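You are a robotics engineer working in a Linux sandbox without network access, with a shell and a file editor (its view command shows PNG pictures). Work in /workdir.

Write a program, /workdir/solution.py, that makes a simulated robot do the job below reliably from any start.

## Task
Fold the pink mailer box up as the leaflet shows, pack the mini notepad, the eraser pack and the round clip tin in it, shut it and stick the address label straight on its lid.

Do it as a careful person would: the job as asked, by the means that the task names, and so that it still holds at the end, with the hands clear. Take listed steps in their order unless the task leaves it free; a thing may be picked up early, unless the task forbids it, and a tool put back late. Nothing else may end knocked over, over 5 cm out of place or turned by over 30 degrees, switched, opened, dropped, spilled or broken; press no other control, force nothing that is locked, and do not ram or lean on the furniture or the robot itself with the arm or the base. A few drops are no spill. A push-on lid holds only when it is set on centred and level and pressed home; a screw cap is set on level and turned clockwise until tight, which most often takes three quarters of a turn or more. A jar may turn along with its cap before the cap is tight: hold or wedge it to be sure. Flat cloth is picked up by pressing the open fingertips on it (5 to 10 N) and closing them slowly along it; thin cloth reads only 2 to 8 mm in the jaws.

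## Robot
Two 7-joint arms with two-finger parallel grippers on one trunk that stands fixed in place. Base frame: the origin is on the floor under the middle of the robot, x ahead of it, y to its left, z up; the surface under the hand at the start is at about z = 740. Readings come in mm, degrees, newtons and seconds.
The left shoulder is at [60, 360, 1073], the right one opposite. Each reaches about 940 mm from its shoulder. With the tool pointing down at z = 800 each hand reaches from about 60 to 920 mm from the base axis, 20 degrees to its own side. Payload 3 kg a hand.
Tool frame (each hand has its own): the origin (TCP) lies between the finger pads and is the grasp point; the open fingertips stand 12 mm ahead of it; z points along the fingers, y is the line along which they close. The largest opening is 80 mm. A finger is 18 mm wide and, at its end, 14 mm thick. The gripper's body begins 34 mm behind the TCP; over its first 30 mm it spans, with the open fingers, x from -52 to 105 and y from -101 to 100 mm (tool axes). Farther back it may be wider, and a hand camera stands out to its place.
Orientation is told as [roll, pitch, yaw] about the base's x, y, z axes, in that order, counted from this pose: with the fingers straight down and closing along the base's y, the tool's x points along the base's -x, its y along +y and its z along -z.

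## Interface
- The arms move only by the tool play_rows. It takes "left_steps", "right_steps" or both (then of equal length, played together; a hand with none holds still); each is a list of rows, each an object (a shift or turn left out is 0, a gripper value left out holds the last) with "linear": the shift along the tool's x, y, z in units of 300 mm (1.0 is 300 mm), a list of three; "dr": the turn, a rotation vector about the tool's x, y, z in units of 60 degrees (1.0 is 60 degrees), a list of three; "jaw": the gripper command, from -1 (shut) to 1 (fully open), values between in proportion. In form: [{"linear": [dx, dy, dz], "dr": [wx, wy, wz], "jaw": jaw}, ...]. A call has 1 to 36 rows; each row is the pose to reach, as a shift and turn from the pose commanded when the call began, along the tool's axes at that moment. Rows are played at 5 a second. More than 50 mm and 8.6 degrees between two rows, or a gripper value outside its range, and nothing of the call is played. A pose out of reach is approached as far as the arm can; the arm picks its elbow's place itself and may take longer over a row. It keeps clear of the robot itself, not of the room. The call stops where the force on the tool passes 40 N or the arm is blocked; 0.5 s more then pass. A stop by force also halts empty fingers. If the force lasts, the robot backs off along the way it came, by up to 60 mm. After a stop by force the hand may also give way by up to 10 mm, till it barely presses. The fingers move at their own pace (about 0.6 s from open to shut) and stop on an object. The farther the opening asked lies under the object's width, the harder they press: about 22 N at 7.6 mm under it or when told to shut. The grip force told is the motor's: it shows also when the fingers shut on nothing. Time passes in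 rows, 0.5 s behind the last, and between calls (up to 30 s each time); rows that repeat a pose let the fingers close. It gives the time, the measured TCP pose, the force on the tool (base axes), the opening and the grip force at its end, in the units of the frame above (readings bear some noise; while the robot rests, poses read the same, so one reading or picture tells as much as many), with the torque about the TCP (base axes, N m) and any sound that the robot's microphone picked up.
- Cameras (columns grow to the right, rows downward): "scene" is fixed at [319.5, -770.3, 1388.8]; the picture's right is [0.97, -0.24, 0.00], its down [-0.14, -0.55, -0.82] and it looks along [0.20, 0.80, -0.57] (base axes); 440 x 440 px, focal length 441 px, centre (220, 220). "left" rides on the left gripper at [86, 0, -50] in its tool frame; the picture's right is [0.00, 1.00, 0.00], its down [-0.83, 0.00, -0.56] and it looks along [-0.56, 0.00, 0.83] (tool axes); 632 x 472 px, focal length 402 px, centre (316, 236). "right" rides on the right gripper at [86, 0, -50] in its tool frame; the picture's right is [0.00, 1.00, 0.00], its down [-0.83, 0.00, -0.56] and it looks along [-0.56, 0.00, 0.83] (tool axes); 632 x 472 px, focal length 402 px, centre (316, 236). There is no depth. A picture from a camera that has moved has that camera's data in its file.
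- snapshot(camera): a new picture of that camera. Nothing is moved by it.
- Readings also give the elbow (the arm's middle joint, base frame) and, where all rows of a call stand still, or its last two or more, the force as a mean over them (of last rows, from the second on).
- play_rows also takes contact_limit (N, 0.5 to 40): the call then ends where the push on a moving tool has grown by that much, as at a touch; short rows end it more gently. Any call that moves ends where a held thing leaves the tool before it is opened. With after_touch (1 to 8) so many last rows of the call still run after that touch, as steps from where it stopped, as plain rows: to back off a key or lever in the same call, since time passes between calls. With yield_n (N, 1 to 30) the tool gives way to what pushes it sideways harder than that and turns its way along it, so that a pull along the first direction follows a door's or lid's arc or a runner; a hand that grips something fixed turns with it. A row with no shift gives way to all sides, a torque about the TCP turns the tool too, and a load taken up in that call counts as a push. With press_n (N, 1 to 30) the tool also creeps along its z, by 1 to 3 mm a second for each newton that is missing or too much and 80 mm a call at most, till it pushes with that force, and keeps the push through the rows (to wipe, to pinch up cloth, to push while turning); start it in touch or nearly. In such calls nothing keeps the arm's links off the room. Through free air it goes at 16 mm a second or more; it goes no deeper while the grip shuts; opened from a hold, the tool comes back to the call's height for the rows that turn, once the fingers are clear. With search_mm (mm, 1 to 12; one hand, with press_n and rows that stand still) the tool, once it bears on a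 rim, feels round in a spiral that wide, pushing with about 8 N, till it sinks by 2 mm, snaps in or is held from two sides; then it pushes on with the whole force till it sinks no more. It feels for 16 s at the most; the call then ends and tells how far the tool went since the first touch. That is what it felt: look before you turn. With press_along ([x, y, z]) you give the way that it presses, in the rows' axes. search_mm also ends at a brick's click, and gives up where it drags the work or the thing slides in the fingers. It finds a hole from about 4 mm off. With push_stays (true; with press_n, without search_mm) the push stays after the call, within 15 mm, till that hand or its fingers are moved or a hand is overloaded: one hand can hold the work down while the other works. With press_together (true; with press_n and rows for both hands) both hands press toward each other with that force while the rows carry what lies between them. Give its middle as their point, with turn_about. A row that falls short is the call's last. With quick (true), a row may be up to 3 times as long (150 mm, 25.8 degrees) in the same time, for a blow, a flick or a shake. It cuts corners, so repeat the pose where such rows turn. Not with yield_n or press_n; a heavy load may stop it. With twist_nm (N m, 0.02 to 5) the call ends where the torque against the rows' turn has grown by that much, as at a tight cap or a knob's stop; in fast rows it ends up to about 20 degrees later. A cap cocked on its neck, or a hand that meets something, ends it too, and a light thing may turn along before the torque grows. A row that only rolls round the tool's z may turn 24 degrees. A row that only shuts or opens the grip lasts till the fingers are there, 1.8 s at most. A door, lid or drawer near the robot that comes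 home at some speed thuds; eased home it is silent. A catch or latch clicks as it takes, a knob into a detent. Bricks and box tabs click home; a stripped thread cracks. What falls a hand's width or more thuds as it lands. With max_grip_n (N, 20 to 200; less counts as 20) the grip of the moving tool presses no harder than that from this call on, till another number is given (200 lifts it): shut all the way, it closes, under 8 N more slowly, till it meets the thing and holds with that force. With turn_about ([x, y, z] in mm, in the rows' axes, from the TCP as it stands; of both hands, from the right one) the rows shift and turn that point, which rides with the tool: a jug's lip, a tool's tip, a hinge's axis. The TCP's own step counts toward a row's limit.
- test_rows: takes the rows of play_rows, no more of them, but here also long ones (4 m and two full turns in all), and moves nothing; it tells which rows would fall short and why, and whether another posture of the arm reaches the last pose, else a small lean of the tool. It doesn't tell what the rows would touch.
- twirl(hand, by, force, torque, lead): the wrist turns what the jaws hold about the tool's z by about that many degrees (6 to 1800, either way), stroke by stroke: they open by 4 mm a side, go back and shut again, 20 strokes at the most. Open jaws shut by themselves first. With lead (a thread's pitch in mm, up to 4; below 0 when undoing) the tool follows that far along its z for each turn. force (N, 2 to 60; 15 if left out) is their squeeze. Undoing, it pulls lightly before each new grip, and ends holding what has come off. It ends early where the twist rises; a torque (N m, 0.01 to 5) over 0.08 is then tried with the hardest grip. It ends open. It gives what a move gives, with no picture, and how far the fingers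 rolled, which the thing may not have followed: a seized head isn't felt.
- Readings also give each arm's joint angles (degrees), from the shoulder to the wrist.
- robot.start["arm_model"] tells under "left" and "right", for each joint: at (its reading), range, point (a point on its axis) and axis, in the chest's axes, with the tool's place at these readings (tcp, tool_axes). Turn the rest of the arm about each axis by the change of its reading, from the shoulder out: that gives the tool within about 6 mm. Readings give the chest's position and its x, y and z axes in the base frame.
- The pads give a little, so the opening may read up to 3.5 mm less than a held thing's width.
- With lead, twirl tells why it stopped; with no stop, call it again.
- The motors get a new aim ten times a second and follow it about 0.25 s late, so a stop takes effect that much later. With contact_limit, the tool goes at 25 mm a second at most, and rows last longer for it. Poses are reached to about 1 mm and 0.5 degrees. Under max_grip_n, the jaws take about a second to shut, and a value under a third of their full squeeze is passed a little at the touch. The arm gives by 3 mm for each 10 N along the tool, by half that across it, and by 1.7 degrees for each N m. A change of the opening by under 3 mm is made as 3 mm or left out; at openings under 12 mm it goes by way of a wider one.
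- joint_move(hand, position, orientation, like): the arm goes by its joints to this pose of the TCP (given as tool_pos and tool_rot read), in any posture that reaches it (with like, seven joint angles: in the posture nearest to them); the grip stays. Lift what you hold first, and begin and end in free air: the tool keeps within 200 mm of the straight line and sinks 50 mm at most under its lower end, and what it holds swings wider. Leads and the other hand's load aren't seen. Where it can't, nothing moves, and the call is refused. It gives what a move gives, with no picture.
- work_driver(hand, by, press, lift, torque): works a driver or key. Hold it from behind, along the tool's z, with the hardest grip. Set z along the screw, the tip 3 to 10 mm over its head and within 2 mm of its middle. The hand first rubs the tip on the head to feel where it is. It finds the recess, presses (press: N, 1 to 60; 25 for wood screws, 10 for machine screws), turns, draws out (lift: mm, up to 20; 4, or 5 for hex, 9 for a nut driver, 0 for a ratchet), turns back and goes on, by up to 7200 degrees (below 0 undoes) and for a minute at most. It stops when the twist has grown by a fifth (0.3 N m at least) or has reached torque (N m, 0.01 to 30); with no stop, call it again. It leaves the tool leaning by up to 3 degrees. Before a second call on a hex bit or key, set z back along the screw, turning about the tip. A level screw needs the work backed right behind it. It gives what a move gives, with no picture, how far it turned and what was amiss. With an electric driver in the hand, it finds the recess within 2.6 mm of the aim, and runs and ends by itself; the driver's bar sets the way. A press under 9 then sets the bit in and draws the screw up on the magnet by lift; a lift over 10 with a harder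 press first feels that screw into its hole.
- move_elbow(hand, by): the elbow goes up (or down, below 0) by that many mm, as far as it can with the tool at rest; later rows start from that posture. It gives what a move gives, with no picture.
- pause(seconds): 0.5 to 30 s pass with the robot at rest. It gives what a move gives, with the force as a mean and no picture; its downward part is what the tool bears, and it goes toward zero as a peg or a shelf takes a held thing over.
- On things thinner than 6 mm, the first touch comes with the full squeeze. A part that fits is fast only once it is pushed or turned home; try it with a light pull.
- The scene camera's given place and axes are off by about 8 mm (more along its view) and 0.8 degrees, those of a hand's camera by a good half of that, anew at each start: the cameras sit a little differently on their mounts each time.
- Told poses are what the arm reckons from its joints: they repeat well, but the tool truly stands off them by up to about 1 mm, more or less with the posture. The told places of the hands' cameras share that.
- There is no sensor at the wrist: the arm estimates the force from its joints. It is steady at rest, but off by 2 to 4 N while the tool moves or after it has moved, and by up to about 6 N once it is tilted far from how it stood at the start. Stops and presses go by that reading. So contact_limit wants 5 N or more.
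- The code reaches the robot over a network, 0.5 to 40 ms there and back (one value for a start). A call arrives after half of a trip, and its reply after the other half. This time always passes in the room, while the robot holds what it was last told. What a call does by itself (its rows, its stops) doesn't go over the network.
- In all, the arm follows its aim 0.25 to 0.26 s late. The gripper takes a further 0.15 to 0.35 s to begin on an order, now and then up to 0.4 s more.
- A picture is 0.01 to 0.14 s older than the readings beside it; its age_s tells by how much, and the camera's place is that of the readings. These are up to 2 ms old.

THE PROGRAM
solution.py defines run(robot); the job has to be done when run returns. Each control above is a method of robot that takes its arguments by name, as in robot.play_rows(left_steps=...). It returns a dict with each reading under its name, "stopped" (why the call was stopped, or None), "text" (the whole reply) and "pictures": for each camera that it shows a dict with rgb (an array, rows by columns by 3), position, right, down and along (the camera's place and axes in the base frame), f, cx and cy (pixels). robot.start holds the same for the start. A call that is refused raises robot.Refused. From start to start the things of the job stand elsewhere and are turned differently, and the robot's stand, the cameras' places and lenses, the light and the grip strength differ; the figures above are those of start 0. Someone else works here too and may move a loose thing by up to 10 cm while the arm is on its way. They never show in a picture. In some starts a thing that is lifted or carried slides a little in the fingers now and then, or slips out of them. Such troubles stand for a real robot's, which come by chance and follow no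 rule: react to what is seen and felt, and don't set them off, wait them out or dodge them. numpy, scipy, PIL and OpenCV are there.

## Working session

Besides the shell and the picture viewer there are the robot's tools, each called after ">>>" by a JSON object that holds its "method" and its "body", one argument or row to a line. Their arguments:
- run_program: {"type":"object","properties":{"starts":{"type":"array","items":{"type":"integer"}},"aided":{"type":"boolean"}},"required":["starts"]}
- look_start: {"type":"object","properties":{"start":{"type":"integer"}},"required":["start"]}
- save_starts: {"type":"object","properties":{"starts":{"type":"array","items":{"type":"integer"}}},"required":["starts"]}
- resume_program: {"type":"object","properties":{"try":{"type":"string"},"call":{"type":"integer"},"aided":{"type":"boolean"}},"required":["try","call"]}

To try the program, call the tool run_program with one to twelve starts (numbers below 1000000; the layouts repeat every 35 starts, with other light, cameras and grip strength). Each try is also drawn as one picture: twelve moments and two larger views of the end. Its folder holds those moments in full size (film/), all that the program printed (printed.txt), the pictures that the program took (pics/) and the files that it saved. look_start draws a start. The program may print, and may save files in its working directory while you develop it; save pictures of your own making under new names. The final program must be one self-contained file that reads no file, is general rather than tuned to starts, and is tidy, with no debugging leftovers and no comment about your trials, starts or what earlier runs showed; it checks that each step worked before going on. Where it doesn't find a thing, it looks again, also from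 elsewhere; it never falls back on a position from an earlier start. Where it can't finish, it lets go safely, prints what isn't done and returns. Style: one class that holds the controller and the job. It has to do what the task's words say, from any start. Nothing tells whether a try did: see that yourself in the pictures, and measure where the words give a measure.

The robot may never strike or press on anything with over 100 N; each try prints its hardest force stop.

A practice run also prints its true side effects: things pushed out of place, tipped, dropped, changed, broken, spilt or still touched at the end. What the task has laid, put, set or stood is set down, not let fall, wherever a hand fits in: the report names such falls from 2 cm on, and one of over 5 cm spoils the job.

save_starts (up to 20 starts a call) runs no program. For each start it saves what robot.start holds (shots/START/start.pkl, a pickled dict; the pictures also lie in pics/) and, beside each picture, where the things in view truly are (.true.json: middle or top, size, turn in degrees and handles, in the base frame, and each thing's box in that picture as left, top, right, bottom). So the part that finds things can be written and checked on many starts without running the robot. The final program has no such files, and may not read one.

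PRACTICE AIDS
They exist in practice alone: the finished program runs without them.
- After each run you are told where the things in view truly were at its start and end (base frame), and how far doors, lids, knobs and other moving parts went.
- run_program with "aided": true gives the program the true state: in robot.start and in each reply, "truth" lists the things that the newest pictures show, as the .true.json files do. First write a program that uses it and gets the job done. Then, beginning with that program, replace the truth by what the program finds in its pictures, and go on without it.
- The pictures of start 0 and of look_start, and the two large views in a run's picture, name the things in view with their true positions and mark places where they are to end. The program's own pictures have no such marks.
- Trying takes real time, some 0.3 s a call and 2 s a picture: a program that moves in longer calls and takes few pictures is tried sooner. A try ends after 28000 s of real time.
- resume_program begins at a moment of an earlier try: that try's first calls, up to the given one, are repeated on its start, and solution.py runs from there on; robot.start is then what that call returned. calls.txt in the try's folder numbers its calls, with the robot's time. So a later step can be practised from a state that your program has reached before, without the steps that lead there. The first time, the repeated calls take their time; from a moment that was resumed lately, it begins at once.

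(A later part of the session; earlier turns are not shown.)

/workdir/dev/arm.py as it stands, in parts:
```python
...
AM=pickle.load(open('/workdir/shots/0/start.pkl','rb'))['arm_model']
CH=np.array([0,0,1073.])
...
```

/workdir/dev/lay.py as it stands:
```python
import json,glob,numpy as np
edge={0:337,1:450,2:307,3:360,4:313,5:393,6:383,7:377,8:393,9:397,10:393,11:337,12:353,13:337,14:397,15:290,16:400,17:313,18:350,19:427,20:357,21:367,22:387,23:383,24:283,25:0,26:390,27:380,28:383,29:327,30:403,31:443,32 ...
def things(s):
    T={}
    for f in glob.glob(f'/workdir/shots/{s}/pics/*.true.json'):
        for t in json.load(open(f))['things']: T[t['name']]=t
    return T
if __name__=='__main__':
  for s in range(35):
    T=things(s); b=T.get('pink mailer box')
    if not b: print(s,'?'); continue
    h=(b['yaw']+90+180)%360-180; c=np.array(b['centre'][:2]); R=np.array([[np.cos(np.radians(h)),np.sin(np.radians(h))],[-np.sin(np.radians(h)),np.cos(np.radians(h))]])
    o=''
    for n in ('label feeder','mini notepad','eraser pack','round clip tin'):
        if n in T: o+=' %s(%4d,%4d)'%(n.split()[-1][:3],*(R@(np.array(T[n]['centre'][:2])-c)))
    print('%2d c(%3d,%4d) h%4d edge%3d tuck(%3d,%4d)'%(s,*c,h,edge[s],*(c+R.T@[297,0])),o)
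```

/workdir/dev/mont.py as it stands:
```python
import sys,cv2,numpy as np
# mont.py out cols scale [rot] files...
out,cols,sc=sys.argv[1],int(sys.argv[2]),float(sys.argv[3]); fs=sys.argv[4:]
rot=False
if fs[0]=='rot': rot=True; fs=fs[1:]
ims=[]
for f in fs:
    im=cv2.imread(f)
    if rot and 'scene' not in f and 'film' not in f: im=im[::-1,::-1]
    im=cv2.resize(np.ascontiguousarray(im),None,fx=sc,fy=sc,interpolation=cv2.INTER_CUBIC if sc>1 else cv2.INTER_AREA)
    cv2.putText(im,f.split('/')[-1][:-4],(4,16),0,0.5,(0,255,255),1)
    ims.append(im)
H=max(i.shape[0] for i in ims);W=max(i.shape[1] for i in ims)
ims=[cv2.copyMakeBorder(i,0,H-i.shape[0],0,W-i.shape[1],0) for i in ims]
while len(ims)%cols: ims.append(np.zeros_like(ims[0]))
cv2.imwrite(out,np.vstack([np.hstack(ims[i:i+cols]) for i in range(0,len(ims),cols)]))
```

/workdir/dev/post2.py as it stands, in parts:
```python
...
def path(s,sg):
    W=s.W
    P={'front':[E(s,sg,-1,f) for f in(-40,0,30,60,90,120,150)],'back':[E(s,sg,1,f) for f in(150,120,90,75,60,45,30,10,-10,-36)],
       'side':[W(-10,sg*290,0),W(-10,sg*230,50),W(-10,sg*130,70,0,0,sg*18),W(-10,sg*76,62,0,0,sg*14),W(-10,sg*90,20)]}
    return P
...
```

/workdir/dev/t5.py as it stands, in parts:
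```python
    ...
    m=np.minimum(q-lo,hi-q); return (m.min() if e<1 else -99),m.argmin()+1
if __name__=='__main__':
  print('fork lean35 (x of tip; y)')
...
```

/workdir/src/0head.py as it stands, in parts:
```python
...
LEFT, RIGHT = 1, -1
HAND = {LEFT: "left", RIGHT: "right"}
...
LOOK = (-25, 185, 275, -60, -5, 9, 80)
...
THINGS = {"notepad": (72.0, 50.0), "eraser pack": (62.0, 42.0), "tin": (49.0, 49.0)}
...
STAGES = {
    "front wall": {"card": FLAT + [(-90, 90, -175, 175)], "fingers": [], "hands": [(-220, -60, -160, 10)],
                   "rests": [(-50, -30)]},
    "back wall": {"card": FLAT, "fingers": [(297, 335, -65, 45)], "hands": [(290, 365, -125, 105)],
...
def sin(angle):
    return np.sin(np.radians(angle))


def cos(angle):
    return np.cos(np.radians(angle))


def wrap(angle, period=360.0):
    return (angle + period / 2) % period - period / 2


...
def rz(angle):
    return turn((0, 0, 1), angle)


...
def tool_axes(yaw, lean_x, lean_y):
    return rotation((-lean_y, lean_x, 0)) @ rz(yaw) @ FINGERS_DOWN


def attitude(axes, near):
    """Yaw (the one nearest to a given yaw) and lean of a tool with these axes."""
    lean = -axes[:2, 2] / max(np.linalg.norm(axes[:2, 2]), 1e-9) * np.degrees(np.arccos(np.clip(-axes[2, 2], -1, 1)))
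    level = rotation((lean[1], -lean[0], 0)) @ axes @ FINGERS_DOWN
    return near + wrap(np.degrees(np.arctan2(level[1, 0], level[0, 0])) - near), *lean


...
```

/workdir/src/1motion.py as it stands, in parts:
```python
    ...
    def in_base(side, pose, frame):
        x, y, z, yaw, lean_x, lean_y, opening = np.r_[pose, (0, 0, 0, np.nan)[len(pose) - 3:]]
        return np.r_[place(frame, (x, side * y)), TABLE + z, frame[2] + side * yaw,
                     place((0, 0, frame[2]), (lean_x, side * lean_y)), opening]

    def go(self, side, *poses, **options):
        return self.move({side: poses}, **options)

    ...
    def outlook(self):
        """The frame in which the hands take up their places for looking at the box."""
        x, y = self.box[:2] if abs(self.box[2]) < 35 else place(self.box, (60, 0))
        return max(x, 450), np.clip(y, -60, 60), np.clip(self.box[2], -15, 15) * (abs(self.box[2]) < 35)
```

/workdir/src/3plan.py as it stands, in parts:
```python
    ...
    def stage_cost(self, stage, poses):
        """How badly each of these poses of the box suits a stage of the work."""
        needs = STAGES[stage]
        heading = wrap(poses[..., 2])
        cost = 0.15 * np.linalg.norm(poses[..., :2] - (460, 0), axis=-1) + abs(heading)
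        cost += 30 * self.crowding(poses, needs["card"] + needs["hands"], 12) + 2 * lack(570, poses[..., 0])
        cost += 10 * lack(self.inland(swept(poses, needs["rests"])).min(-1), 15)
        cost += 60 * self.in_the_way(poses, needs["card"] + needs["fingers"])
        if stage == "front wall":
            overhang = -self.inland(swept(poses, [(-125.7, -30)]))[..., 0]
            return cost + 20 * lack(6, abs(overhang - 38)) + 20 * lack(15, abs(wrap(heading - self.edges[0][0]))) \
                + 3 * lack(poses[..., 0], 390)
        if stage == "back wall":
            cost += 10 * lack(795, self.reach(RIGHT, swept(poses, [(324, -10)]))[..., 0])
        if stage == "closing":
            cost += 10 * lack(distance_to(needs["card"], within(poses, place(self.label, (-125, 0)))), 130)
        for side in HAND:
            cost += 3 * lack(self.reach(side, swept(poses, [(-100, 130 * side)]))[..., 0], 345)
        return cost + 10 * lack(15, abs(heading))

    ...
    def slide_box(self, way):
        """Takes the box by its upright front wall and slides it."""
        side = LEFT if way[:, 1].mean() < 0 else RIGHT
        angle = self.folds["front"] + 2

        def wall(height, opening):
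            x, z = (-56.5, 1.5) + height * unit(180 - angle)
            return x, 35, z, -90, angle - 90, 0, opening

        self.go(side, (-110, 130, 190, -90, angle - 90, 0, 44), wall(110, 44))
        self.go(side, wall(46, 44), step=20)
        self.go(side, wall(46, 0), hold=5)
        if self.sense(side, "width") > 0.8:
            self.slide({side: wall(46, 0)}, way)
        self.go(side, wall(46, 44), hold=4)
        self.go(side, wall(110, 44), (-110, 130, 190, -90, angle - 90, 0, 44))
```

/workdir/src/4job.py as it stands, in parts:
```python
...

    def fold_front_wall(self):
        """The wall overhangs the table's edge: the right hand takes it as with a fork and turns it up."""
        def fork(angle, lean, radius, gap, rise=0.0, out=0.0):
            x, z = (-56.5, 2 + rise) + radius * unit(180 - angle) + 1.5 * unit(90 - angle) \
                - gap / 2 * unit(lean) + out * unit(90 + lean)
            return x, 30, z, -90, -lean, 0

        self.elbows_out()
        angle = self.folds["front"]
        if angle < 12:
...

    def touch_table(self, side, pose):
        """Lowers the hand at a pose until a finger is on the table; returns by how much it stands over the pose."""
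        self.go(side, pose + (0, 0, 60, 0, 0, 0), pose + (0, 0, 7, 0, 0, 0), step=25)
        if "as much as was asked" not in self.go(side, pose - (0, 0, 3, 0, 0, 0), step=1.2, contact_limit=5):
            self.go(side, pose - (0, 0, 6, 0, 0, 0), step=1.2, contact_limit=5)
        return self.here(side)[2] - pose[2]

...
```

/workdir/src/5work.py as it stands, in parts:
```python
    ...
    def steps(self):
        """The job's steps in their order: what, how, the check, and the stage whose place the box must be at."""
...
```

```bash
cd /workdir; nproc; cat dev/vis.py; cat > dev/barm.py <<'E'
"""batched kinematics"""
import numpy as np
from arm import AM,CH
from scipy.spatial.transform import Rotation as Rot
LO,HI=np.array(AM['right']['range']).T
def K(a): return np.array([[0,-a[2],a[1]],[a[2],0,-a[0]],[-a[1],a[0],0]])
def fk(h,q):
    m=AM[h]; n=len(q); R=np.tile(np.eye(3),(n,1,1)); t=np.zeros((n,3)); P=[];A=[]
    for i in range(7):
        p=np.array(m['point'][i]); a=np.array(m['axis'][i]); a/=np.linalg.norm(a); k=K(a)
        P.append(R@p+t+CH); A.append(R@a); th=np.radians(q[:,i]-m['at'][i])[:,None,None]
        R=R@(np.eye(3)+np.sin(th)*k+(1-np.cos(th))*k@k); t=P[-1]-CH-R@p
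    return R@m['tcp']+t+CH, R@np.array(m['tool_axes']).T, np.stack(P,1), np.stack(A,1)
def err(p,R,p0,Ra): return np.c_[(p-p0)/300,Rot.from_matrix(R@Ra.transpose(0,2,1)).as_rotvec()]
def jac(p,P,A): return np.concatenate([np.cross(A,p[:,None]-P)/300,A],2).transpose(0,2,1)
def ik(h,p,R,q,it=2):
    for k in range(it):
        p0,Ra,P,A=fk(h,q); e=err(p,R,p0,Ra); J=jac(p0,P,A); JT=J.transpose(0,2,1)
        d=(JT@np.linalg.solve(J@JT+1e-4*np.eye(6),e[...,None]))[...,0]
        d*=np.minimum(1,.3/np.maximum(abs(d).max(1,keepdims=True),1e-9)); q=q+np.degrees(d)
    return q,np.linalg.norm(e[:,:3],axis=1)*300
def swivel(h,P):
    S=P[:,1]; a=P[:,5]-S; a/=np.linalg.norm(a,axis=1,keepdims=True); u=np.array([0,0,1.])-a*a[:,2:]; u/=np.linalg.norm(u,axis=1,keepdims=True)
    v=np.cross(a,u)*(1 if h=='left' else -1); e=P[:,3]-S
    return np.degrees(np.arctan2((e*v).sum(1),(e*u).sum(1)))
def iks(h,p,R,psi,q,it=40):
    q=np.array(q,float)
    for k in range(it):
        p0,Ra,P,A=fk(h,q); s0=swivel(h,P); e=np.c_[err(p,R,p0,Ra),np.radians((psi-s0+180)%360-180)*.5]
        g=np.zeros((len(q),7))
        for i in range(5):
            Pi=P.copy()
            for m in(3,5):
                if m>i: Pi[:,m]=P[:,m]+1e-3*np.cross(A[:,i],P[:,m]-P[:,i])
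            g[:,i]=np.radians(swivel(h,Pi)-s0)/1e-3*.5
        J=np.concatenate([jac(p0,P,A),g[:,None]],1); JT=J.transpose(0,2,1); d=np.linalg.solve(JT@J+1e-4*np.eye(7),JT@e[...,None])[...,0]
        d*=np.minimum(1,.3/np.maximum(abs(d).max(1,keepdims=True),1e-9)); q+=np.degrees(d)
    return q,np.linalg.norm(e,axis=1)*300
def margin(q): return np.minimum(q-LO,HI-q)
E
cat > dev/paths.py <<'E'
"""records the hand paths of job steps in the box frame"""
from vis import *
import sys
class Rec(MailerJob):
    def __init__(s):
        super().__init__(FakeRobot); s.rec={1:[],-1:[]}; s.box=np.array([460.,0,0]); s.things={n:np.array([600.,300,0]) for n in THINGS}; s.label=np.array([620.,-355,-10])
    def follow(s,paths,**k):
        if s.holder in paths: s.holder=None
        for side,p in paths.items():
            for e in p: s.rec[side].append(e[:6].copy()); s.aim[side]=e[:6]
        return 'click as much as was asked'
    def measured(s,side,near): return s.aim[side] if side in s.aim else super().measured(side,near)
    def set_swivel(s,*a): pass
    def elbows_out(s): pass
    def sense(s,side,w): return np.array(50.) if w=='width' else super().sense(side,w)
    def snap(s,side): pass
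    def fit(s,*a): pass
    def find_thing(s,n,v): return s.things[n].copy()
    def find_label(s,v,height=75): return s.label
def dense(P,step=30,swing=7):
    o=[P[0]]
    for a,b in zip(P,P[1:]):
        n=int(np.ceil(max(np.linalg.norm(b[:3]-a[:3])/step,(abs(b[3]-a[3])+np.linalg.norm(b[4:]-a[4:]))/swing,1))); o+=list(np.linspace(a,b,n+1)[1:])
    return o
def tcp(e):
    R=tool_axes(*e[3:]); return e[:3]-12*R[:,2],R
def moved(e,b):
    """pose recorded for box (460,0,0) -> tcp, axes for boxes b (n,3)"""
    p,R=tcp(e); Z=np.array([rz(t) for t in b[:,2]]); return Z@(p-(460,0,0))+np.c_[b[:,:2],0*b[:,0]],Z@R
E
cat > dev/fork.py <<'E'
from paths import *
import barm
j=Rec(); j.measure=lambda e={}:j.folds.update({n:a for n,(a,_) in e.items()})
j.fold_front_wall(); j.fold_front_wall(); P=dense(j.rec[-1])
psis=np.arange(-90,91,15)
boxes=[(390,-7,0),(440,-67,0),(430,0,-10),(400,60,0),(400,-70,0),(500,0,0),(560,0,0),(480,80,10),(480,-80,-10),(450,0,15),(450,0,-15),(500,0,40)]
for br in(0,1):
  print('branch',br,psis)
  b=np.repeat(np.array(boxes,float),len(psis),0); ps=np.tile(psis,len(boxes))
  p,R=moved(P[0],b); az=np.degrees(np.arctan2(p[:,1]+360,p[:,0]-60))
  q=np.tile([40,5,0,140,0,30,-50.],(len(b),1)); q[:,0]=az
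  q,e=barm.iks('right',p,R,ps*0,q); 
  for f in np.linspace(0,1,8)[1:]: q,e=barm.iks('right',p,R,ps*f,q,it=15)
  q[:,[0,2]]=wrap(q[:,[0,2]])
  fl=(q[:,1]<0)!=bool(br); q[fl,:3]=wrap(q[fl,:3]*(1,-1,1)+(180,0,180))
  M=barm.margin(q)
  for x in P[1:]:
    q,e2=barm.ik('right',*moved(x,b),q,3); M=np.minimum(M,barm.margin(q)-e2[:,None])
  for k,bb in enumerate(boxes): print('%-16s'%(bb,),' '.join('%4.0f/%d'%(max(m.min(),-99),m.argmin()+1) for m in M[k*len(psis):][:len(psis)]))
E
python dev/fork.py
```

```text
2
import sys,glob,json,re,cv2,numpy as np,pickle
sys.path.insert(0,'/workdir/dev'); np.set_printoptions(precision=1,suppress=True,linewidth=200)
from lay import things
src=''.join(open(f).read() for f in sorted(glob.glob('/workdir/src/[0-8]*.py')))
exec(compile(src,'src','exec'),globals())
class FakeRobot:
    start=pickle.load(open('/workdir/shots/0/start.pkl','rb'))
def pic(p):
    d=json.load(open(p[:-4]+'.json')); d['rgb']=cv2.imread(p)[:,:,::-1].copy(); return d
def load(j,files):
    V=[]
    for f in files:
        d=pic(f); v=j.view(d,f.split('_')[-1][:-4]); v['rgb']=d['rgb']; V.append(v)
    return V
def files(run): return sorted(f for f in glob.glob(f'/workdir/runs/{run}/pics/*.png') if re.search(r'\d_(left|right).png',f))
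def truebox(s):
    t=things(s)['pink mailer box']; return np.array([*t['centre'][:2],wrap(t['yaw']+90)])
def draw(j,v,reach=4):
    im=v['rgb'][:,:,::-1].copy()
    for M,t,p in zip(*j.panel_frames(),PANELS.values()):
        c=np.c_[p[3],np.full(len(p[3]),1.5)]@M.T+t; cv2.polylines(im,[np.round(j.project(v,c)*8).astype('i4')],True,(255,255,0),1,cv2.LINE_AA,3)
    for q in j.match_outline(v,reach)[3]: cv2.circle(im,tuple(np.round(q).astype(int).tolist()),1,(0,255,255),-1)
    return im
branch 0 [-90 -75 -60 -45 -30 -15   0  15  30  45  60  75  90]
(390, -7, 0)       -4/2    7/2   13/4   13/4  -46/6  -47/6  -99/1  -46/6   -3/1   -6/1  -19/1  -24/1  -81/1
(440, -67, 0)      -1/2    4/4    5/4    6/4  -39/6  -36/7  -99/1  -37/7  -46/3  -37/7  -54/6  -61/6  -70/6
(430, 0, -10)      -9/2    3/2   14/2   23/2   23/4   23/4   22/4   20/4   12/1    5/1   -4/1   -9/1  -12/1
(400, 60, 0)       -9/2    2/2   13/2   23/2   24/4   24/4   24/4   22/4   11/1    0/1   -8/1  -12/1  -16/1
(400, -70, 0)       1/4    2/4    3/4  -34/6  -36/6  -54/7  -99/1  -37/6  -44/3  -23/1  -28/1  -84/1  -81/1
(500, 0, 0)        -7/2    5/2   15/2   21/4   21/4   21/4   21/4   -5/6   15/6   14/1    6/1    2/1  -10/2
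(560, 0, 0)        -7/2    4/2   14/2   22/2   27/4   27/4   27/4  -90/6   18/6  -89/6  -90/6  -91/6  -92/6
(480, 80, 10)      -7/2    4/2   14/2   22/2   26/4   26/4   26/4  -89/6   17/6  -89/6  -89/6  -89/6  -88/6
(480, -80, -10)    -5/2    7/2   14/4   14/4  -47/6  -48/6   13/4  -46/6    7/4    5/1   -2/1   -7/1  -11/1
(450, 0, 15)       -1/2    6/4    8/4    9/4  -47/6  -47/6   12/4  -44/6  -99/5  -50/6  -58/6  -63/6  -69/6
(450, 0, -15)     -11/2    1/2   12/2   22/2   28/4   27/4   26/4   24/4   19/1   12/1    2/1   -2/1   -5/2
(500, 0, 40)      -90/7  -88/7  -86/7  -82/6  -86/7  -85/7  -12/6  -12/6  -83/6  -83/6  -83/6  -84/6  -85/6
branch 1 [-90 -75 -60 -45 -30 -15   0  15  30  45  60  75  90]
(390, -7, 0)       -4/2    3/1   -5/1  -16/1  -46/6  -47/6  -49/3  -99/3  -95/3  -50/3   12/4    4/2  -10/2
(440, -67, 0)      -1/2    4/4    5/4   -1/1  -39/6  -37/7  -45/3  -37/7  -99/3  -37/7  -54/6  -61/6  -70/6
(430, 0, -10)      -9/2    0/1   -6/1  -14/1  -21/1  -24/1  -34/1  -65/3  -58/3  -36/3   21/4   10/2   -7/2
(400, 60, 0)       -9/2   -6/1  -12/1  -20/1  -26/1  -37/1  -23/3  -62/3  -54/3  -18/3   23/4    9/2   -7/2
(400, -70, 0)       1/4    2/4    3/4  -34/6  -36/6  -54/7  -43/3  -37/6  -99/3    3/4    3/4   -1/2  -23/2
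(500, 0, 0)        -7/2    5/2    6/1   -2/1   -8/1  -11/1  -26/1  -61/3  -46/3   20/4   18/2    4/2  -10/2
(560, 0, 0)        -7/2    4/2    7/1    2/1   -4/1  -13/1  -22/1  -90/6  -49/3  -89/6  -90/6  -91/6  -92/6
(480, 80, 10)      -7/2    0/1   -2/1   -8/1  -15/1  -23/1  -20/3  -89/6  -50/3  -89/6  -89/6  -89/6  -88/6
(480, -80, -10)    -5/2    7/2   11/1    1/1  -47/6  -48/6  -98/3  -46/6  -71/3    5/3   14/4    3/2  -11/2
(450, 0, 15)       -1/2    6/4    8/4    3/1  -47/6  -47/6  -81/3  -44/6  -99/5  -50/6  -58/6  -63/6  -69/6
(450, 0, -15)     -11/2   -1/1   -7/1  -15/1  -22/1  -43/1  -33/1  -61/3  -54/3  -28/3   26/4   11/2   -5/2
(500, 0, 40)      -90/7  -88/7  -86/7  -90/1  -99/1  -99/1  -48/3  -65/3  -98/3  -83/6  -83/6  -84/6  -85/6
```

```bash
cd /workdir; python - <<'E'
import re
p='src/4job.py'; s=open(p).read()
a=s.index('    def fold_front_wall'); b=s.index('    def touch_table')
t=s[a:b].replace('RIGHT','side').replace('the right hand takes it','the hand further from it takes it').replace('return x, 30, z','return x, -30, z')
t=t.replace('''        angle = self.folds["front"]
''','''        side, angle = RIGHT if self.box[1] > 4 * self.box[2] else LEFT, self.folds["front"]
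        self.go(-side, np.add(LOOK, (0, 90, 0, 0, 0, 0, 0)), frame=self.outlook())
''')
open(p,'w').write(s[:a]+t+s[b:])
p='src/0head.py'; s=open(p).read()
s=s.replace('"hands": [(-220, -60, -160, 10)],\n                   "rests": [(-50, -30)]','"hands": [(-220, -60, -90, 90)],\n                   "rests": [(-50, -30), (-50, 30)]')
open(p,'w').write(s)
p='src/3plan.py'; s=open(p).read()
s=s.replace("[(-125.7, -30)]","[(-125.7, 0)]")
open(p,'w').write(s)
E
cat > dev/post3.py <<'E'
from paths import *
import barm
def record(b):
    j=Rec(); j.box=np.array(b,float); j.measure0=j.measure; j.is_packed=lambda n:1; out=[]
    for what,act,done,stage in j.steps():
        start={s:j.aim[s].copy() for s in HAND}; j.rec={s:[start[s]] for s in HAND}
        if not out:
            for s in HAND: j.aim[s]=j.in_base(s,LOOK,j.outlook())[:6]; j.rec[s]=[j.aim[s]]
        j.things={n:np.array([600.,300,0]) for n in THINGS}
        act(); out.append((what,j.rec))
    return out
def batch(paths):
    P=np.array(paths); o=[P[:,0]]
    for a,b in zip(P.transpose(1,0,2),P.transpose(1,0,2)[1:]):
        n=int(np.ceil(max(np.linalg.norm(b[:,:3]-a[:,:3],axis=1).max()/35,(abs(b[:,3]-a[:,3])+np.linalg.norm(b[:,4:]-a[:,4:],axis=1)).max()/9,1))); o+=list(np.linspace(a,b,n+1)[1:])
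    return [[np.array(x) for x in zip(*map(tcp,e))] for e in o]
def init(h,p,R,ps):
    s=1 if h=='left' else -1
    q=np.tile([0,20,0,110,0,50,0.],(len(p),1)); p0,R0=np.tile([680,360.*s,1000],(len(p),1)),R
    q,_=barm.iks(h,p0,R,ps*0,q,20)
    for f in np.linspace(0,1,5)[1:]: q,e=barm.iks(h,p0,R,ps*f,q,it=6)
    for f in np.linspace(0,1,7)[1:]: q,e=barm.iks(h,p0+(p-p0)*f,R,ps+1e-3,q,it=6)
    return q
def sim(h,rows,q,rep):
    M=barm.margin(q); Q=[]
    for p,R in rows:
        q,e=barm.ik(h,np.repeat(p,rep,0),np.repeat(R,rep,0),q,2); M=np.minimum(M,barm.margin(q)-np.maximum(e[:,None]-3,0)); Q.append(q)
    return M,q,Q
if __name__=='__main__':
  boxes=eval(sys.argv[1]); psis=np.array(eval(sys.argv[2]),float); groups=eval(sys.argv[3])
  recs=[record(b) for b in boxes]
  for g in groups:
    for s,h in HAND.items():
        paths=[sum((r[k-1][1][s] for k in g),[]) for r in recs]
        if len({len(p) for p in paths})>1: print('ragged',g); continue
        rows=batch(paths); n=len(psis)
        q=init(h,np.repeat(rows[0][0],n,0),np.repeat(rows[0][1],n,0),np.tile(psis,len(boxes)))
        M,q,_=sim(h,rows,q,n); M=M.reshape(len(boxes),n,7); end=barm.swivel(h,barm.fk(h,q)[2]).reshape(-1,n)
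        print('%-14s %-22s %s'%(g,recs[0][g[0]-1][0][:22],h[0]),' '.join('%4.0f/%d%s(%d)>%-3.0f'%(max(M[:,k].min(),-99),M[:,k].min(0).argmin()+1,chr(97+M[:,k].min(1).argmin()),(M[:,k].min(1)<4).sum(),np.median(end[:,k])) for k in range(n)))
E
time python dev/post3.py "[(390,5,0),(400,70,0),(500,5,0),(560,5,0),(480,80,15),(480,-30,-10),(450,0,-15),(500,0,-35)]" "[-55,-40,-25,-10]" "[[1,2]]"
time python dev/post3.py "[(x,y,t) for x in (420,490,570) for y,t in ((-80,0),(0,-14),(0,14),(70,0))]" "[-55,-40,-25,-10,50,65]" "[[3,4,5],[6,7,8],[9,10,11],[13,14,15],[16],[17],[18]]"
```

```text
Traceback (most recent call last):
  File "/workdir/dev/post3.py", line 31, in <module>
    recs=[record(b) for b in boxes]
          ~~~~~~^^^
  File "/workdir/dev/post3.py", line 10, in record
    act(); out.append((what,j.rec))
    ~~~^^
  File "src", line 1320, in <lambda>
  File "src", line 900, in pack
  File "src", line 849, in pick_up
  File "src", line 842, in grasp
  File "src", line 637, in crowding
  File "src", line 628, in room
TypeError: 'NoneType' object is not subscriptable

real	0m0.580s
user	0m0.695s
sys	0m0.068s
Traceback (most recent call last):
  File "/workdir/dev/post3.py", line 31, in <module>
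    recs=[record(b) for b in boxes]
          ~~~~~~^^^
  File "/workdir/dev/post3.py", line 10, in record
    act(); out.append((what,j.rec))
    ~~~^^
  File "src", line 1320, in <lambda>
  File "src", line 900, in pack
  File "src", line 849, in pick_up
  File "src", line 842, in grasp
  File "src", line 637, in crowding
  File "src", line 628, in room
TypeError: 'NoneType' object is not subscriptable

real	0m0.521s
user	0m0.655s
sys	0m0.069s
```

```bash
cd /workdir; sed -i 's/    def snap(s,side): pass/    def snap(s,side): pass\n    def room(s,p): return np.full(p.shape[:-1],200.)/' dev/paths.py
sed -i 's/j.things={n:np.array(\[600.,300,0\]) for n in THINGS}/j.things={n:np.array([420.+120*k,330,20*k]) for k,n in enumerate(THINGS)}/; s/        act(); out.append((what,j.rec))/        act(); out.append((what,j.rec))/' dev/post3.py
time python dev/post3.py "[(390,5,0),(400,70,0),(500,5,0),(560,5,0),(480,80,15),(480,-30,-10),(450,0,-15),(500,0,-35)]" "[-55,-40,-25,-10]" "[[1,2]]"
time python dev/post3.py "[(x,y,t) for x in (420,490,570) for y,t in ((-80,0),(0,-14),(0,14),(70,0))]" "[-55,-40,-25,-10,50,65]" "[[3,4,5],[6,7,8],[9,10,11],[13,14,15],[16],[17],[18]]"
```

```text
[1, 2]         raise the front wall   l   12/4e(0)>-55   11/4e(0)>-40    9/4e(0)>-25   -1/3e(3)>-10
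[1, 2]         raise the front wall   r  -99/3a(5)>-6   -99/3c(7)>-10  -99/3b(8)>-9   -99/3a(8)>-11
[3, 4, 5]      raise the lid          l   -2/4c(1)>-45   -7/4c(1)>-31  -13/4c(3)>-14  -21/3d(10)>-5   -50/4c(1)>51    11/4c(0)>68 
[3, 4, 5]      raise the lid          r  -99/4k(12)>18   -99/4k(9)>16   -99/4l(9)>16   -99/3l(12)>-19  -99/4k(9)>27   -99/4k(8)>50 
[6, 7, 8]      fold the right front e l  -28/4d(2)>-50  -22/4g(6)>-35  -73/4f(3)>-28  -24/3d(8)>-9    10/1c(0)>51    14/4c(0)>67 
[6, 7, 8]      fold the right front e r  -99/3d(11)>4    -99/3h(11)>4    -99/1a(11)>10   -99/3e(12)>-10  -65/5b(9)>-7   -90/4k(9)>16 
[9, 10, 11]    fold the left front ea l  -99/3d(10)>-6   -99/3f(10)>4    -99/1d(11)>9    -99/3h(12)>-2   -66/5c(9)>-7   -60/1c(8)>18 
[9, 10, 11]    fold the left front ea r    2/4a(1)>-51  -16/4d(4)>-35   -2/3a(2)>-28  -20/3a(7)>-10   10/1b(0)>50    12/4b(0)>66 
[13, 14, 15]   pack the notepad       l    1/4c(1)>-67  -36/4c(10)>-45  -42/4c(12)>-26  -99/3c(12)>-30  -25/4c(4)>21   -17/4c(3)>35 
[13, 14, 15]   pack the notepad       r   17/4b(0)>-55   16/4b(0)>-40   14/4b(0)>-25   -1/3b(3)>-10   11/1b(0)>50    19/4b(0)>65 
[16]           fold the lid's flaps   l   -0/4c(1)>-57   -2/4c(1)>-39   -8/2c(3)>-13  -24/3d(10)>-3     4/4c(0)>27    -3/4c(1)>51 
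[16]           fold the lid's flaps   r    0/4b(1)>-49  -30/4d(4)>-37   -2/3a(3)>-22  -20/3a(10)>-5    -5/4b(1)>42     5/4b(0)>61 
[17]           shut the lid           l   17/4c(0)>-53   -7/4d(1)>-38    9/4a(0)>-28   -9/3d(6)>-13    5/1c(0)>44    16/1c(0)>61 
[17]           shut the lid           r   -5/4b(1)>-55   -7/4b(1)>-39   -7/4b(1)>-23  -57/6b(4)>-11  -12/4d(2)>45   -17/4b(1)>61 
[18]           stick the label on     l    9/4c(0)>-55    8/4c(0)>-40    5/4c(0)>-24   -2/3c(3)>-10    9/4c(0)>49    10/4c(0)>64 
[18]           stick the label on     r   10/4a(0)>-68   14/4a(0)>-66    2/3a(1)>-40  -28/3a(9)>-14   -0/2k(4)>45   -11/2k(11)>62 
real	0m1.616s
user	0m1.765s
sys	0m0.056s

real	0m7.143s
user	0m7.260s
sys	0m0.084s
```

```bash
cd /workdir; python - <<'E'
p='dev/post3.py'; s=open(p).read()
s=s.replace("""    for f in np.linspace(0,1,7)[1:]: q,e=barm.iks(h,p0+(p-p0)*f,R,ps+1e-3,q,it=6)
    return q""","""    n=q.copy()
    for f in np.linspace(0,1,7)[1:]: q,e=barm.iks(h,p0+(p-p0)*f,R,ps+1e-3,q,it=6)
    for k in range(25):
        n[:,2]=0; p1,Ra,P,A=barm.fk(h,n); J=barm.jac(p1,P,A); J[:,:,2]=0; JT=J.transpose(0,2,1)
        d=(JT@np.linalg.solve(J@JT+1e-4*np.eye(6),barm.err(p,R,p1,Ra)[...,None]))[...,0]
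        n=n+np.degrees(d*np.minimum(1,.3/np.maximum(abs(d).max(1,keepdims=True),1e-9)))
    return np.where((ps==0)[:,None],n,q)""")
open(p,'w').write(s)
E
python dev/post3.py "[(390,5,0),(400,70,0),(500,5,0),(560,5,0),(480,80,15),(480,-30,-10),(450,0,-15),(500,0,-35)]" "[-55,0,65]" "[[1],[2],[1,2]]" | grep ' r '
python dev/post3.py "[(x,y,t) for x in (420,490,570) for y,t in ((-80,0),(0,-14),(0,14),(70,0))]" "[-55,-35,0,65]" "[[3],[4],[5],[6],[7],[8],[11],[13],[14],[15],[16],[17],[18]]" | cut -c1-6,38-
```

```text
[1]            raise the front wall   r  -53/3a(3)>-50  -51/3a(1)>-14  -11/1a(7)>71 
[2]            fold the front wall    r  -45/3a(3)>-45  -40/3a(1)>-21  -15/1a(7)>72 
[1, 2]         raise the front wall   r  -99/3a(5)>-6   -99/3a(8)>-2   -17/1a(8)>78 
[3]    l   17/4c(0)>-34    8/3d(0)>-7    13/4c(0)>-5    14/2j(0)>75 
[3]    r  -99/4k(6)>-25  -99/4k(6)>-15  -99/4l(6)>2    -99/4k(8)>43 
[4]    l   10/4c(0)>-75    9/4c(0)>-56   -4/4c(1)>-3    10/4c(0)>47 
[4]    r  -99/4k(4)>-23  -99/4k(6)>16   -99/4k(4)>-7   -99/4k(6)>48 
[5]    l    8/4c(0)>-46   -4/4c(1)>-31    1/4c(1)>-1    11/4c(0)>72 
[5]    r  -99/3a(7)>-46  -79/3a(7)>-4   -27/7b(2)>-1     5/1a(0)>72 
[6]    l   11/4d(0)>-33    2/3d(1)>-7     8/4c(0)>-3    15/4c(0)>74 
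[6]    r  -99/3a(9)>-41  -99/3j(10)>-3   -99/3f(10)>-26  -11/4a(5)>78 
[7]    l   11/7c(0)>-55   13/7c(0)>-35   20/4d(0)>0     24/2i(0)>65 
[7]    r  -24/2b(4)>-61  -83/4k(10)>-24  -40/6l(9)>-1   -82/4k(5)>-4 
[8]    l   11/7c(0)>-67    4/4c(0)>-51    6/4c(0)>-2    13/4c(0)>55 
[8]    r  -19/4b(6)>-43  -20/4f(6)>1     -9/4b(2)>-5     0/4b(1)>60 
[11]   l  -19/4c(4)>-42  -20/4g(6)>7     -9/4c(2)>-5     0/4c(1)>60 
[11]   r   11/4b(0)>-69    9/4b(0)>-53    4/4b(0)>-3    11/4b(0)>55 
[13]   l    1/4c(1)>-55  -54/4c(12)>-30   -4/4c(1)>0      3/4c(1)>60 
[13]   r   17/4b(0)>-55   15/4b(0)>-35   13/4b(0)>-0    19/4b(0)>65 
[14]   l    1/4c(1)>-64  -99/3c(4)>-33   -4/4c(2)>-6     3/4c(1)>50 
[14]   r   17/4b(0)>-55   15/4b(0)>-35   13/4b(0)>-0    19/4b(0)>65 
[15]   l   -0/4c(1)>-56  -28/4c(4)>-36   -4/4c(1)>-0     3/4c(1)>57 
[15]   r   17/4b(0)>-55   15/4b(0)>-35   13/4b(0)>-0    19/4b(0)>65 
[16]   l   -0/4c(1)>-57   -2/4c(1)>-34   -1/4c(1)>6     -3/4c(1)>51 
[16]   r    0/4b(1)>-49   -1/4b(2)>-34   -2/4b(1)>5      5/4b(0)>61 
[17]   l   17/4c(0)>-53   -7/4c(2)>-33   13/4c(0)>-0    16/1c(0)>61 
[17]   r   -5/4b(1)>-55   -7/4b(1)>-34   -2/4b(1)>-0   -17/4b(1)>61 
[18]   l    9/4c(0)>-55    7/4c(0)>-34    4/4c(1)>-0    10/4c(0)>64 
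[18]   r   10/4a(0)>-68   15/4e(0)>-63   11/4a(0)>-1   -11/2k(11)>62 
```

```bash
cd /workdir; cat > dev/post4.py <<'E'
from post3 import *
import post3
X=np.arange(400,641,40); Y=(-120,-60,0,60,120); T=(-15,0,15)
boxes=[(x,y,t) for t in T for y in Y for x in X]
recs=[record(b) for b in boxes]
def marg(g,s,psi):
    paths=[sum((r[k-1][1][s] for k in g),[]) for r in recs]; M=np.zeros((len(boxes),7))
    for L in {len(p) for p in paths}:
        I=[i for i,p in enumerate(paths) if len(p)==L]; rows=batch([paths[i] for i in I]); q=init(HAND[s],*rows[0],np.full(len(I),float(psi)))
        M[I]=sim(HAND[s],rows,q,1)[0]
    return M
for items in eval(sys.argv[1]):
    M=np.array([marg(*it) for it in items]); print(items)
    for iy,y in enumerate(Y):
        o=''
        for it in range(3):
            for ix in range(len(X)):
                m=M[:,(it*len(Y)+iy)*len(X)+ix]; k,j=np.unravel_index(m.argmin(),m.shape)
                o+=' .  ' if m.min()>8 else '%s%d%s '%(chr(97+k),j+1,'~' if m.min()>1 else '-' if m.min()>-12 else 'X')
            o+='|'
        print('%4d'%y,o)
E
time python dev/post4.py "[[([3],-1,0),([4],-1,0),([5],-1,0),([3,4,5],1,0)],[([6],-1,65),([7],-1,65),([8],-1,65),([6,7,8],1,-45)],[([13],1,0),([14],1,0),([15],1,0),([16],1,0),([16],-1,0),([17],1,0),([17],-1,0),([18],-1,0)]]"
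```

```text
[([3], -1, 0), ([4], -1, 0), ([5], -1, 0), ([3, 4, 5], 1, 0)]
-120 c4X c4X c4-  .  a4X a4X a2X |c4X c4- c4~ a4X a4X b4X a4X |c4- c4- c4~ a4X b4X a4X b4X |
 -60 c4X c7X c4~  .  a4X a4X a4X |c6X c4-  .  a4X a4X a4X a4X |d4- c4~ a4X b4X a2X a4X a4X |
   0 c7X c7X  .  a2- a4X a4X a4X |c4- c4~ a2- a4X a4X b4X a4X |d4X a4X a4X a4X a4X a2X a4X |
  60 c7X c7~  .  a4X a4X a2X a4X |d4~ a4X b4X a4X a4X a4X a2X |a4X a4X a4X a4X a4X b4X a4X |
 120 c7- c7~ a4X b4X a4X a4X a2X |a2~ b4X a4X a2X a2X a4X a4X |a4X a4X a4X a4X a4X a4X a4X |
[([6], -1, 65), ([7], -1, 65), ([8], -1, 65), ([6, 7, 8], 1, -45)]
-120 b6X b6X b4X b4X b6-  .   .  |a4X a4- a4- a4~  .   .  b4~ |a4- a4- a4~  .   .  b2X c4X |
 -60 a1X b6X b4X b4X b4-  .   .  |b6X b4- a4~  .  b4-  .  b4~ |d4X d4-  .   .   .  b4X b4X |
   0 b5X b6X b4X b4X b6X  .   .  |b4X d4- b6X  .   .   .  c4X |d4X d4X d4-  .   .  b4X c4X |
  60 b5X b5X b4X b1- b6X  .   .  |b4X d4X b4~  .   .   .  c4X |d4X d4X d4X d4X b4X b2X b2X |
 120 d4X b5X b1X b6- b6-  .   .  |b4X d4X d4~  .   .  c4X c4X |d4X d4X d4X d4- b2X b4X b4X |
[([13], 1, 0), ([14], 1, 0), ([15], 1, 0), ([16], 1, 0), ([16], -1, 0), ([17], 1, 0), ([17], -1, 0), ([18], -1, 0)]
-120 e4- e4- e4~  .   .  d4X d4X |e4~  .   .   .   .   .  d4X |b4- b4~  .   .   .   .  d4X |
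 -60 e4- e4- e4~  .   .   .  d4X |b4~  .   .   .   .   .   .  |a4- b4~ b4~  .   .   .  e2X |
   0 g4- g4- e4~  .   .   .  d2- |b4- b4~  .   .   .   .   .  |a4- a4- b4~  .   .   .  e2- |
  60 g4X g4~  .   .   .   .  d2~ |b4~ b4~  .   .   .   .   .  |a4X a4- b4X  .   .   .  e2- |
 120 g4-  .   .   .   .   .  d2X |b4~ b4~  .   .   .   .   .  |a4X a4- b4X a4~  .   .  e4X |
real	0m19.662s
user	0m19.703s
sys	0m0.145s
```

```bash
cd /workdir; cat > dev/post5.py <<'E'
from post3 import *
b,k,s,psi=eval(sys.argv[1]); r=record(b); rows=batch([r[k-1][1][s]]); h=HAND[s]
q=init(h,*rows[0],np.array([float(psi)])); M,q,Q=sim(h,rows,q,1)
for (p,R),q in list(zip(rows,Q))[::int(sys.argv[2])]:
    print((p[0]-(b[0],b[1],740)).round().astype(int),np.round(attitude(R[0],0)).astype(int),q[0].round().astype(int),int(barm.swivel(h,barm.fk(h,q)[2])[0]))
E
python dev/post5.py "(480,0,0),7,-1,65" 4; grep -n "== step\|route\|fit" runs/076_start32/log.txt | cut -c1-140 | tail -12
```

```text
[ -26 -187  287] [60 -5 -9] [ 124   64 -113  144   67   81  -85] 65
[  18 -208  224] [ 85   0 -15] [ 109   51 -100  139   70   74 -116] 52
[  61 -229  161] [110   5 -20] [  87   45  -81  131   71   72 -147] 44
[ 128 -172  109] [124  19 -27] [  61   53  -60  105   71   87 -152] 43
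[133 -97  46] [127  23 -29] [  57   60  -52   95   77   86 -151] 43
[ 122 -125   48] [111   9 -35] [  63   54  -53  111   88   75 -149] 40
[ 105 -143   48] [ 93  -2 -39] [  66   49  -53  121   99   68 -144] 37
[  83 -158   43] [ 69 -12 -36] [  70   45  -53  130  109   58 -131] 35
[  66 -161   39] [ 47 -17 -34] [  72   42  -51  134  116   52 -116] 32
[  47 -162   39] [ 25 -23 -27] [  76   39  -49  136  125   40 -102] 29
[  27 -157   41] [  6 -24 -17] [ 79  37 -45 136 126  25 -83] 26
[   2 -134   47] [-11 -20  -7] [ 71  31 -29 135 108   5 -49] 14
[  33 -113   52] [  3 -26  -2] [ 71  37 -28 127 111  -3 -64] 16
[   8 -125   51] [ -7 -20  -4] [ 50  28  -7 138  76  -8 -25] 3
[  22 -157   40] [  1 -24 -16] [-14  39  42 148  30 -32 -17] -27
[  27 -193   93] [ 12 -24 -20] [-32  28  51 155  16 -22 -19] -22
[   5 -198  183] [ 30 -17 -16] [-95  12 112 159  -1   5 -14] -10
[ -20 -189  266] [ 54  -7 -10] [-115   26  135  152  -18   37  -19] -19
116:238 == step 5 crease the front wall
124:261 fit l=4 lbe=-17 lfe=-18 rbe=-17 rfe=-18 box[488 -16.0 -11.0]
126:261 == step 6 fold the right front ear
127:261 route r[558 20.0 -16.0]8 l[558 20.0 -16.0]1 c[558 20.0 -16.0]1
135:278 fit l=4 lbe=-17 lfe=-18 rbe=-17 rfe=-18 box[559 20.0 -16.0]
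149:328 fit f=73 b=80 l=4 lbe=-17 lfe=-18 rfe=92 box[566 21 -14.0]
151:328 == step 7 fold the right back ear
158:357 fit f=73 b=72 l=4 lbe=-17 lfe=-18 rfe=92 box[565 21 -14.0]
160:357 == step 8 fold the right wall
175:393 fit l=4 lbe=-17 lfe=-18 rbe=86 rfe=92 box[565 21 -14.0]
194:439 fit l=4 lbe=-17 lfe=-18 rbe=86 rfe=92 box[566 21 -14.0]
213:485 fit l=4 lbe=-17 lfe=-18 rbe=86 rfe=92 box[567 20.0 -14.0]
```

```bash
cd /workdir; sed -i 's/^X=np.arange(400,641,40); Y=(-120,-60,0,60,120); T=(-15,0,15)/X=np.arange(400,641,40); Y=(-120,-60,0,60,120); T=(-15,0,15); exec(sys.argv[2] if len(sys.argv)>2 else "")/' dev/post4.py
sed -i 's/^def record(b):/def record(b):/; s/    j=Rec(); j.box=np.array(b,float);/    j=Rec(); j.box=np.array(b,float);/' dev/post3.py
cp src/4job.py /tmp/4job.bak; sed -i 's/RIGHT if self.box\[1\] > 4 \* self.box\[2\] else LEFT, self/RIGHT, self/' src/4job.py
python dev/post4.py "[[([1],-1,0),([2],-1,0)],[([1,2],1,0)],[([3],-1,0),([4],-1,0),([3,4],1,0)]]" "X=np.arange(370,561,30)"; cp /tmp/4job.bak src/4job.py
python dev/post4.py "[[([5],-1,0),([5],1,0)],[([6],-1,65),([7],-1,65),([8],-1,65),([6,7,8],1,-45)]]" "X=np.arange(480,661,30);Y=(60,120,180);T=(-8,0,8)"
```

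```text
[([1], -1, 0), ([2], -1, 0)]
-120 a3X a3X a3X a3X a3X b3X  .  |a3X a3X a3X a3X a3X a3X b3X |a3X a3X a3X a3X a3X a3X a3X |
 -60 a3X a3X a3X a3X b3X  .   .  |a3X a3X a3X a3X a3X b3X  .  |a3X a3X a3X a3X a3X a3X b3X |
   0  .   .   .   .  b4X  .   .  |a3X a3X a3X b3X  .   .   .  |a3X a3X a3X a3X b3X b4~  .  |
  60 a4~  .   .   .   .   .   .  | .   .   .   .   .   .   .  |a3X b3X b4~  .   .   .   .  |
 120  .   .   .   .   .   .   .  | .   .  a4X  .   .   .   .  | .   .   .   .   .   .   .  |
[([1, 2], 1, 0)]
-120  .   .   .   .   .   .   .  | .   .   .   .   .   .   .  |a4~ a4~ a4~  .   .   .   .  |
 -60  .   .   .   .   .   .   .  | .   .   .   .   .   .   .  |a4~ a4~ a4~  .   .   .   .  |
   0  .   .   .   .   .   .   .  | .   .   .   .   .   .   .  |a4~ a4~ a4~ a4~  .   .   .  |
  60  .   .   .   .   .   .   .  | .   .   .   .   .   .   .  |a4~ a4~ a4~ a4~  .   .   .  |
 120  .   .   .   .   .   .   .  | .   .   .   .   .   .   .  |a4~ a4~ a4~ a4~  .   .   .  |
[([3], -1, 0), ([4], -1, 0), ([3, 4], 1, 0)]
-120 b4~  .   .   .   .   .  a4X |b4~  .   .   .   .  a4X a4X |b4~  .   .   .  a4X a4X b4X |
 -60  .   .   .   .   .   .  a4X | .   .   .   .   .  a4X b4X |c4- c4~  .  a4X a4X b4X a4X |
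   0  .   .   .   .   .  a2- a4X |c4~  .   .   .  a4X a4X a4X |c4- c4- a4X a4X b4X a4X a4X |
  60  .   .   .   .  a4X a4X a4X |c4~  .  a4X a4X b4X a4X a4X |c4X a4X a2X b4X a4X a4X a4X |
 120  .   .   .  a4X a4X b4X a4X |c4~ a2~ a4X a4X a4X a2X a4X |b4X a4X a2X a4X a4X a4X b4X |
[([5], -1, 0), ([5], 1, 0)]
  60  .   .   .   .   .   .   .  | .   .   .   .   .   .   .  | .   .   .   .   .   .   .  |
 120  .   .   .   .   .   .   .  | .   .   .   .   .   .   .  | .   .   .   .   .   .   .  |
 180  .   .   .   .   .   .   .  | .   .   .   .   .   .   .  | .   .   .   .   .   .   .  |
[([6], -1, 65), ([7], -1, 65), ([8], -1, 65), ([6, 7, 8], 1, -45)]
  60 b4X b6X  .   .   .   .  b2- |b4~  .   .   .   .  b4X c4X |d4- d4-  .   .  b4X b4X b4X |
 120 b1X b6X  .   .   .  c4X b4X |d4~  .   .   .  c4X c4X c4X |d4- d4-  .  b4X c4X c4X b2X |
 180 b6X b4~  .   .  c4X b2X c4X |d4X  .   .  b4X c4X c4X b2X |d4- d4~ c4~ b4X c4X b4X c4X |
```

```bash
cd /workdir; cat > /tmp/a.py <<'E'
import sys; sys.path.insert(0,'/workdir/dev')
from post3 import *
for x,y in ((640,400),(620,500),(600,300),(560,600)):
  p,R=tcp(np.array([x,y,970,0,0,0.])); ps=np.array([-55,-45,-30,0.1,50,65,75.]); q=init('left',np.tile(p,(7,1)),np.tile(R,(7,1,1)),ps); print(x,y,q[:,2].round(),q[:,1].round())
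from lay import things
print(sorted({n for s in range(35) for n in things(s) if 'pink' not in n}))
E
python /tmp/a.py; python dev/mont.py view/a.png 7 0.5 $(for s in 1 2 3 4 5 6 7 8 9 10 11 12 13 14 15 16 17 18 19 20 21 22 23 24 25 26 27 28 29 30 31 32 33 34 0; do ls shots/$s/pics/*scene.png; done)
```

```text
640 400 [ 86.  81.  72.  -0. -83. -90. -95.] [53. 44. 31. 11. 49. 62. 71.]
620 500 [ 86.  82.  73.  -1. -84. -91. -95.] [53. 44. 31. 11. 49. 62. 71.]
600 300 [ 90.  87.  81.  -1. -89. -94. -97.] [53. 43. 29.  5. 48. 62. 71.]
560 600 [ 89.  85.  78.  -1. -87. -93. -96.] [53. 44. 30.  7. 48. 62. 71.]
['address label', 'eraser pack', 'label feeder', 'leaflet', 'mini notepad', 'round clip tin']
```

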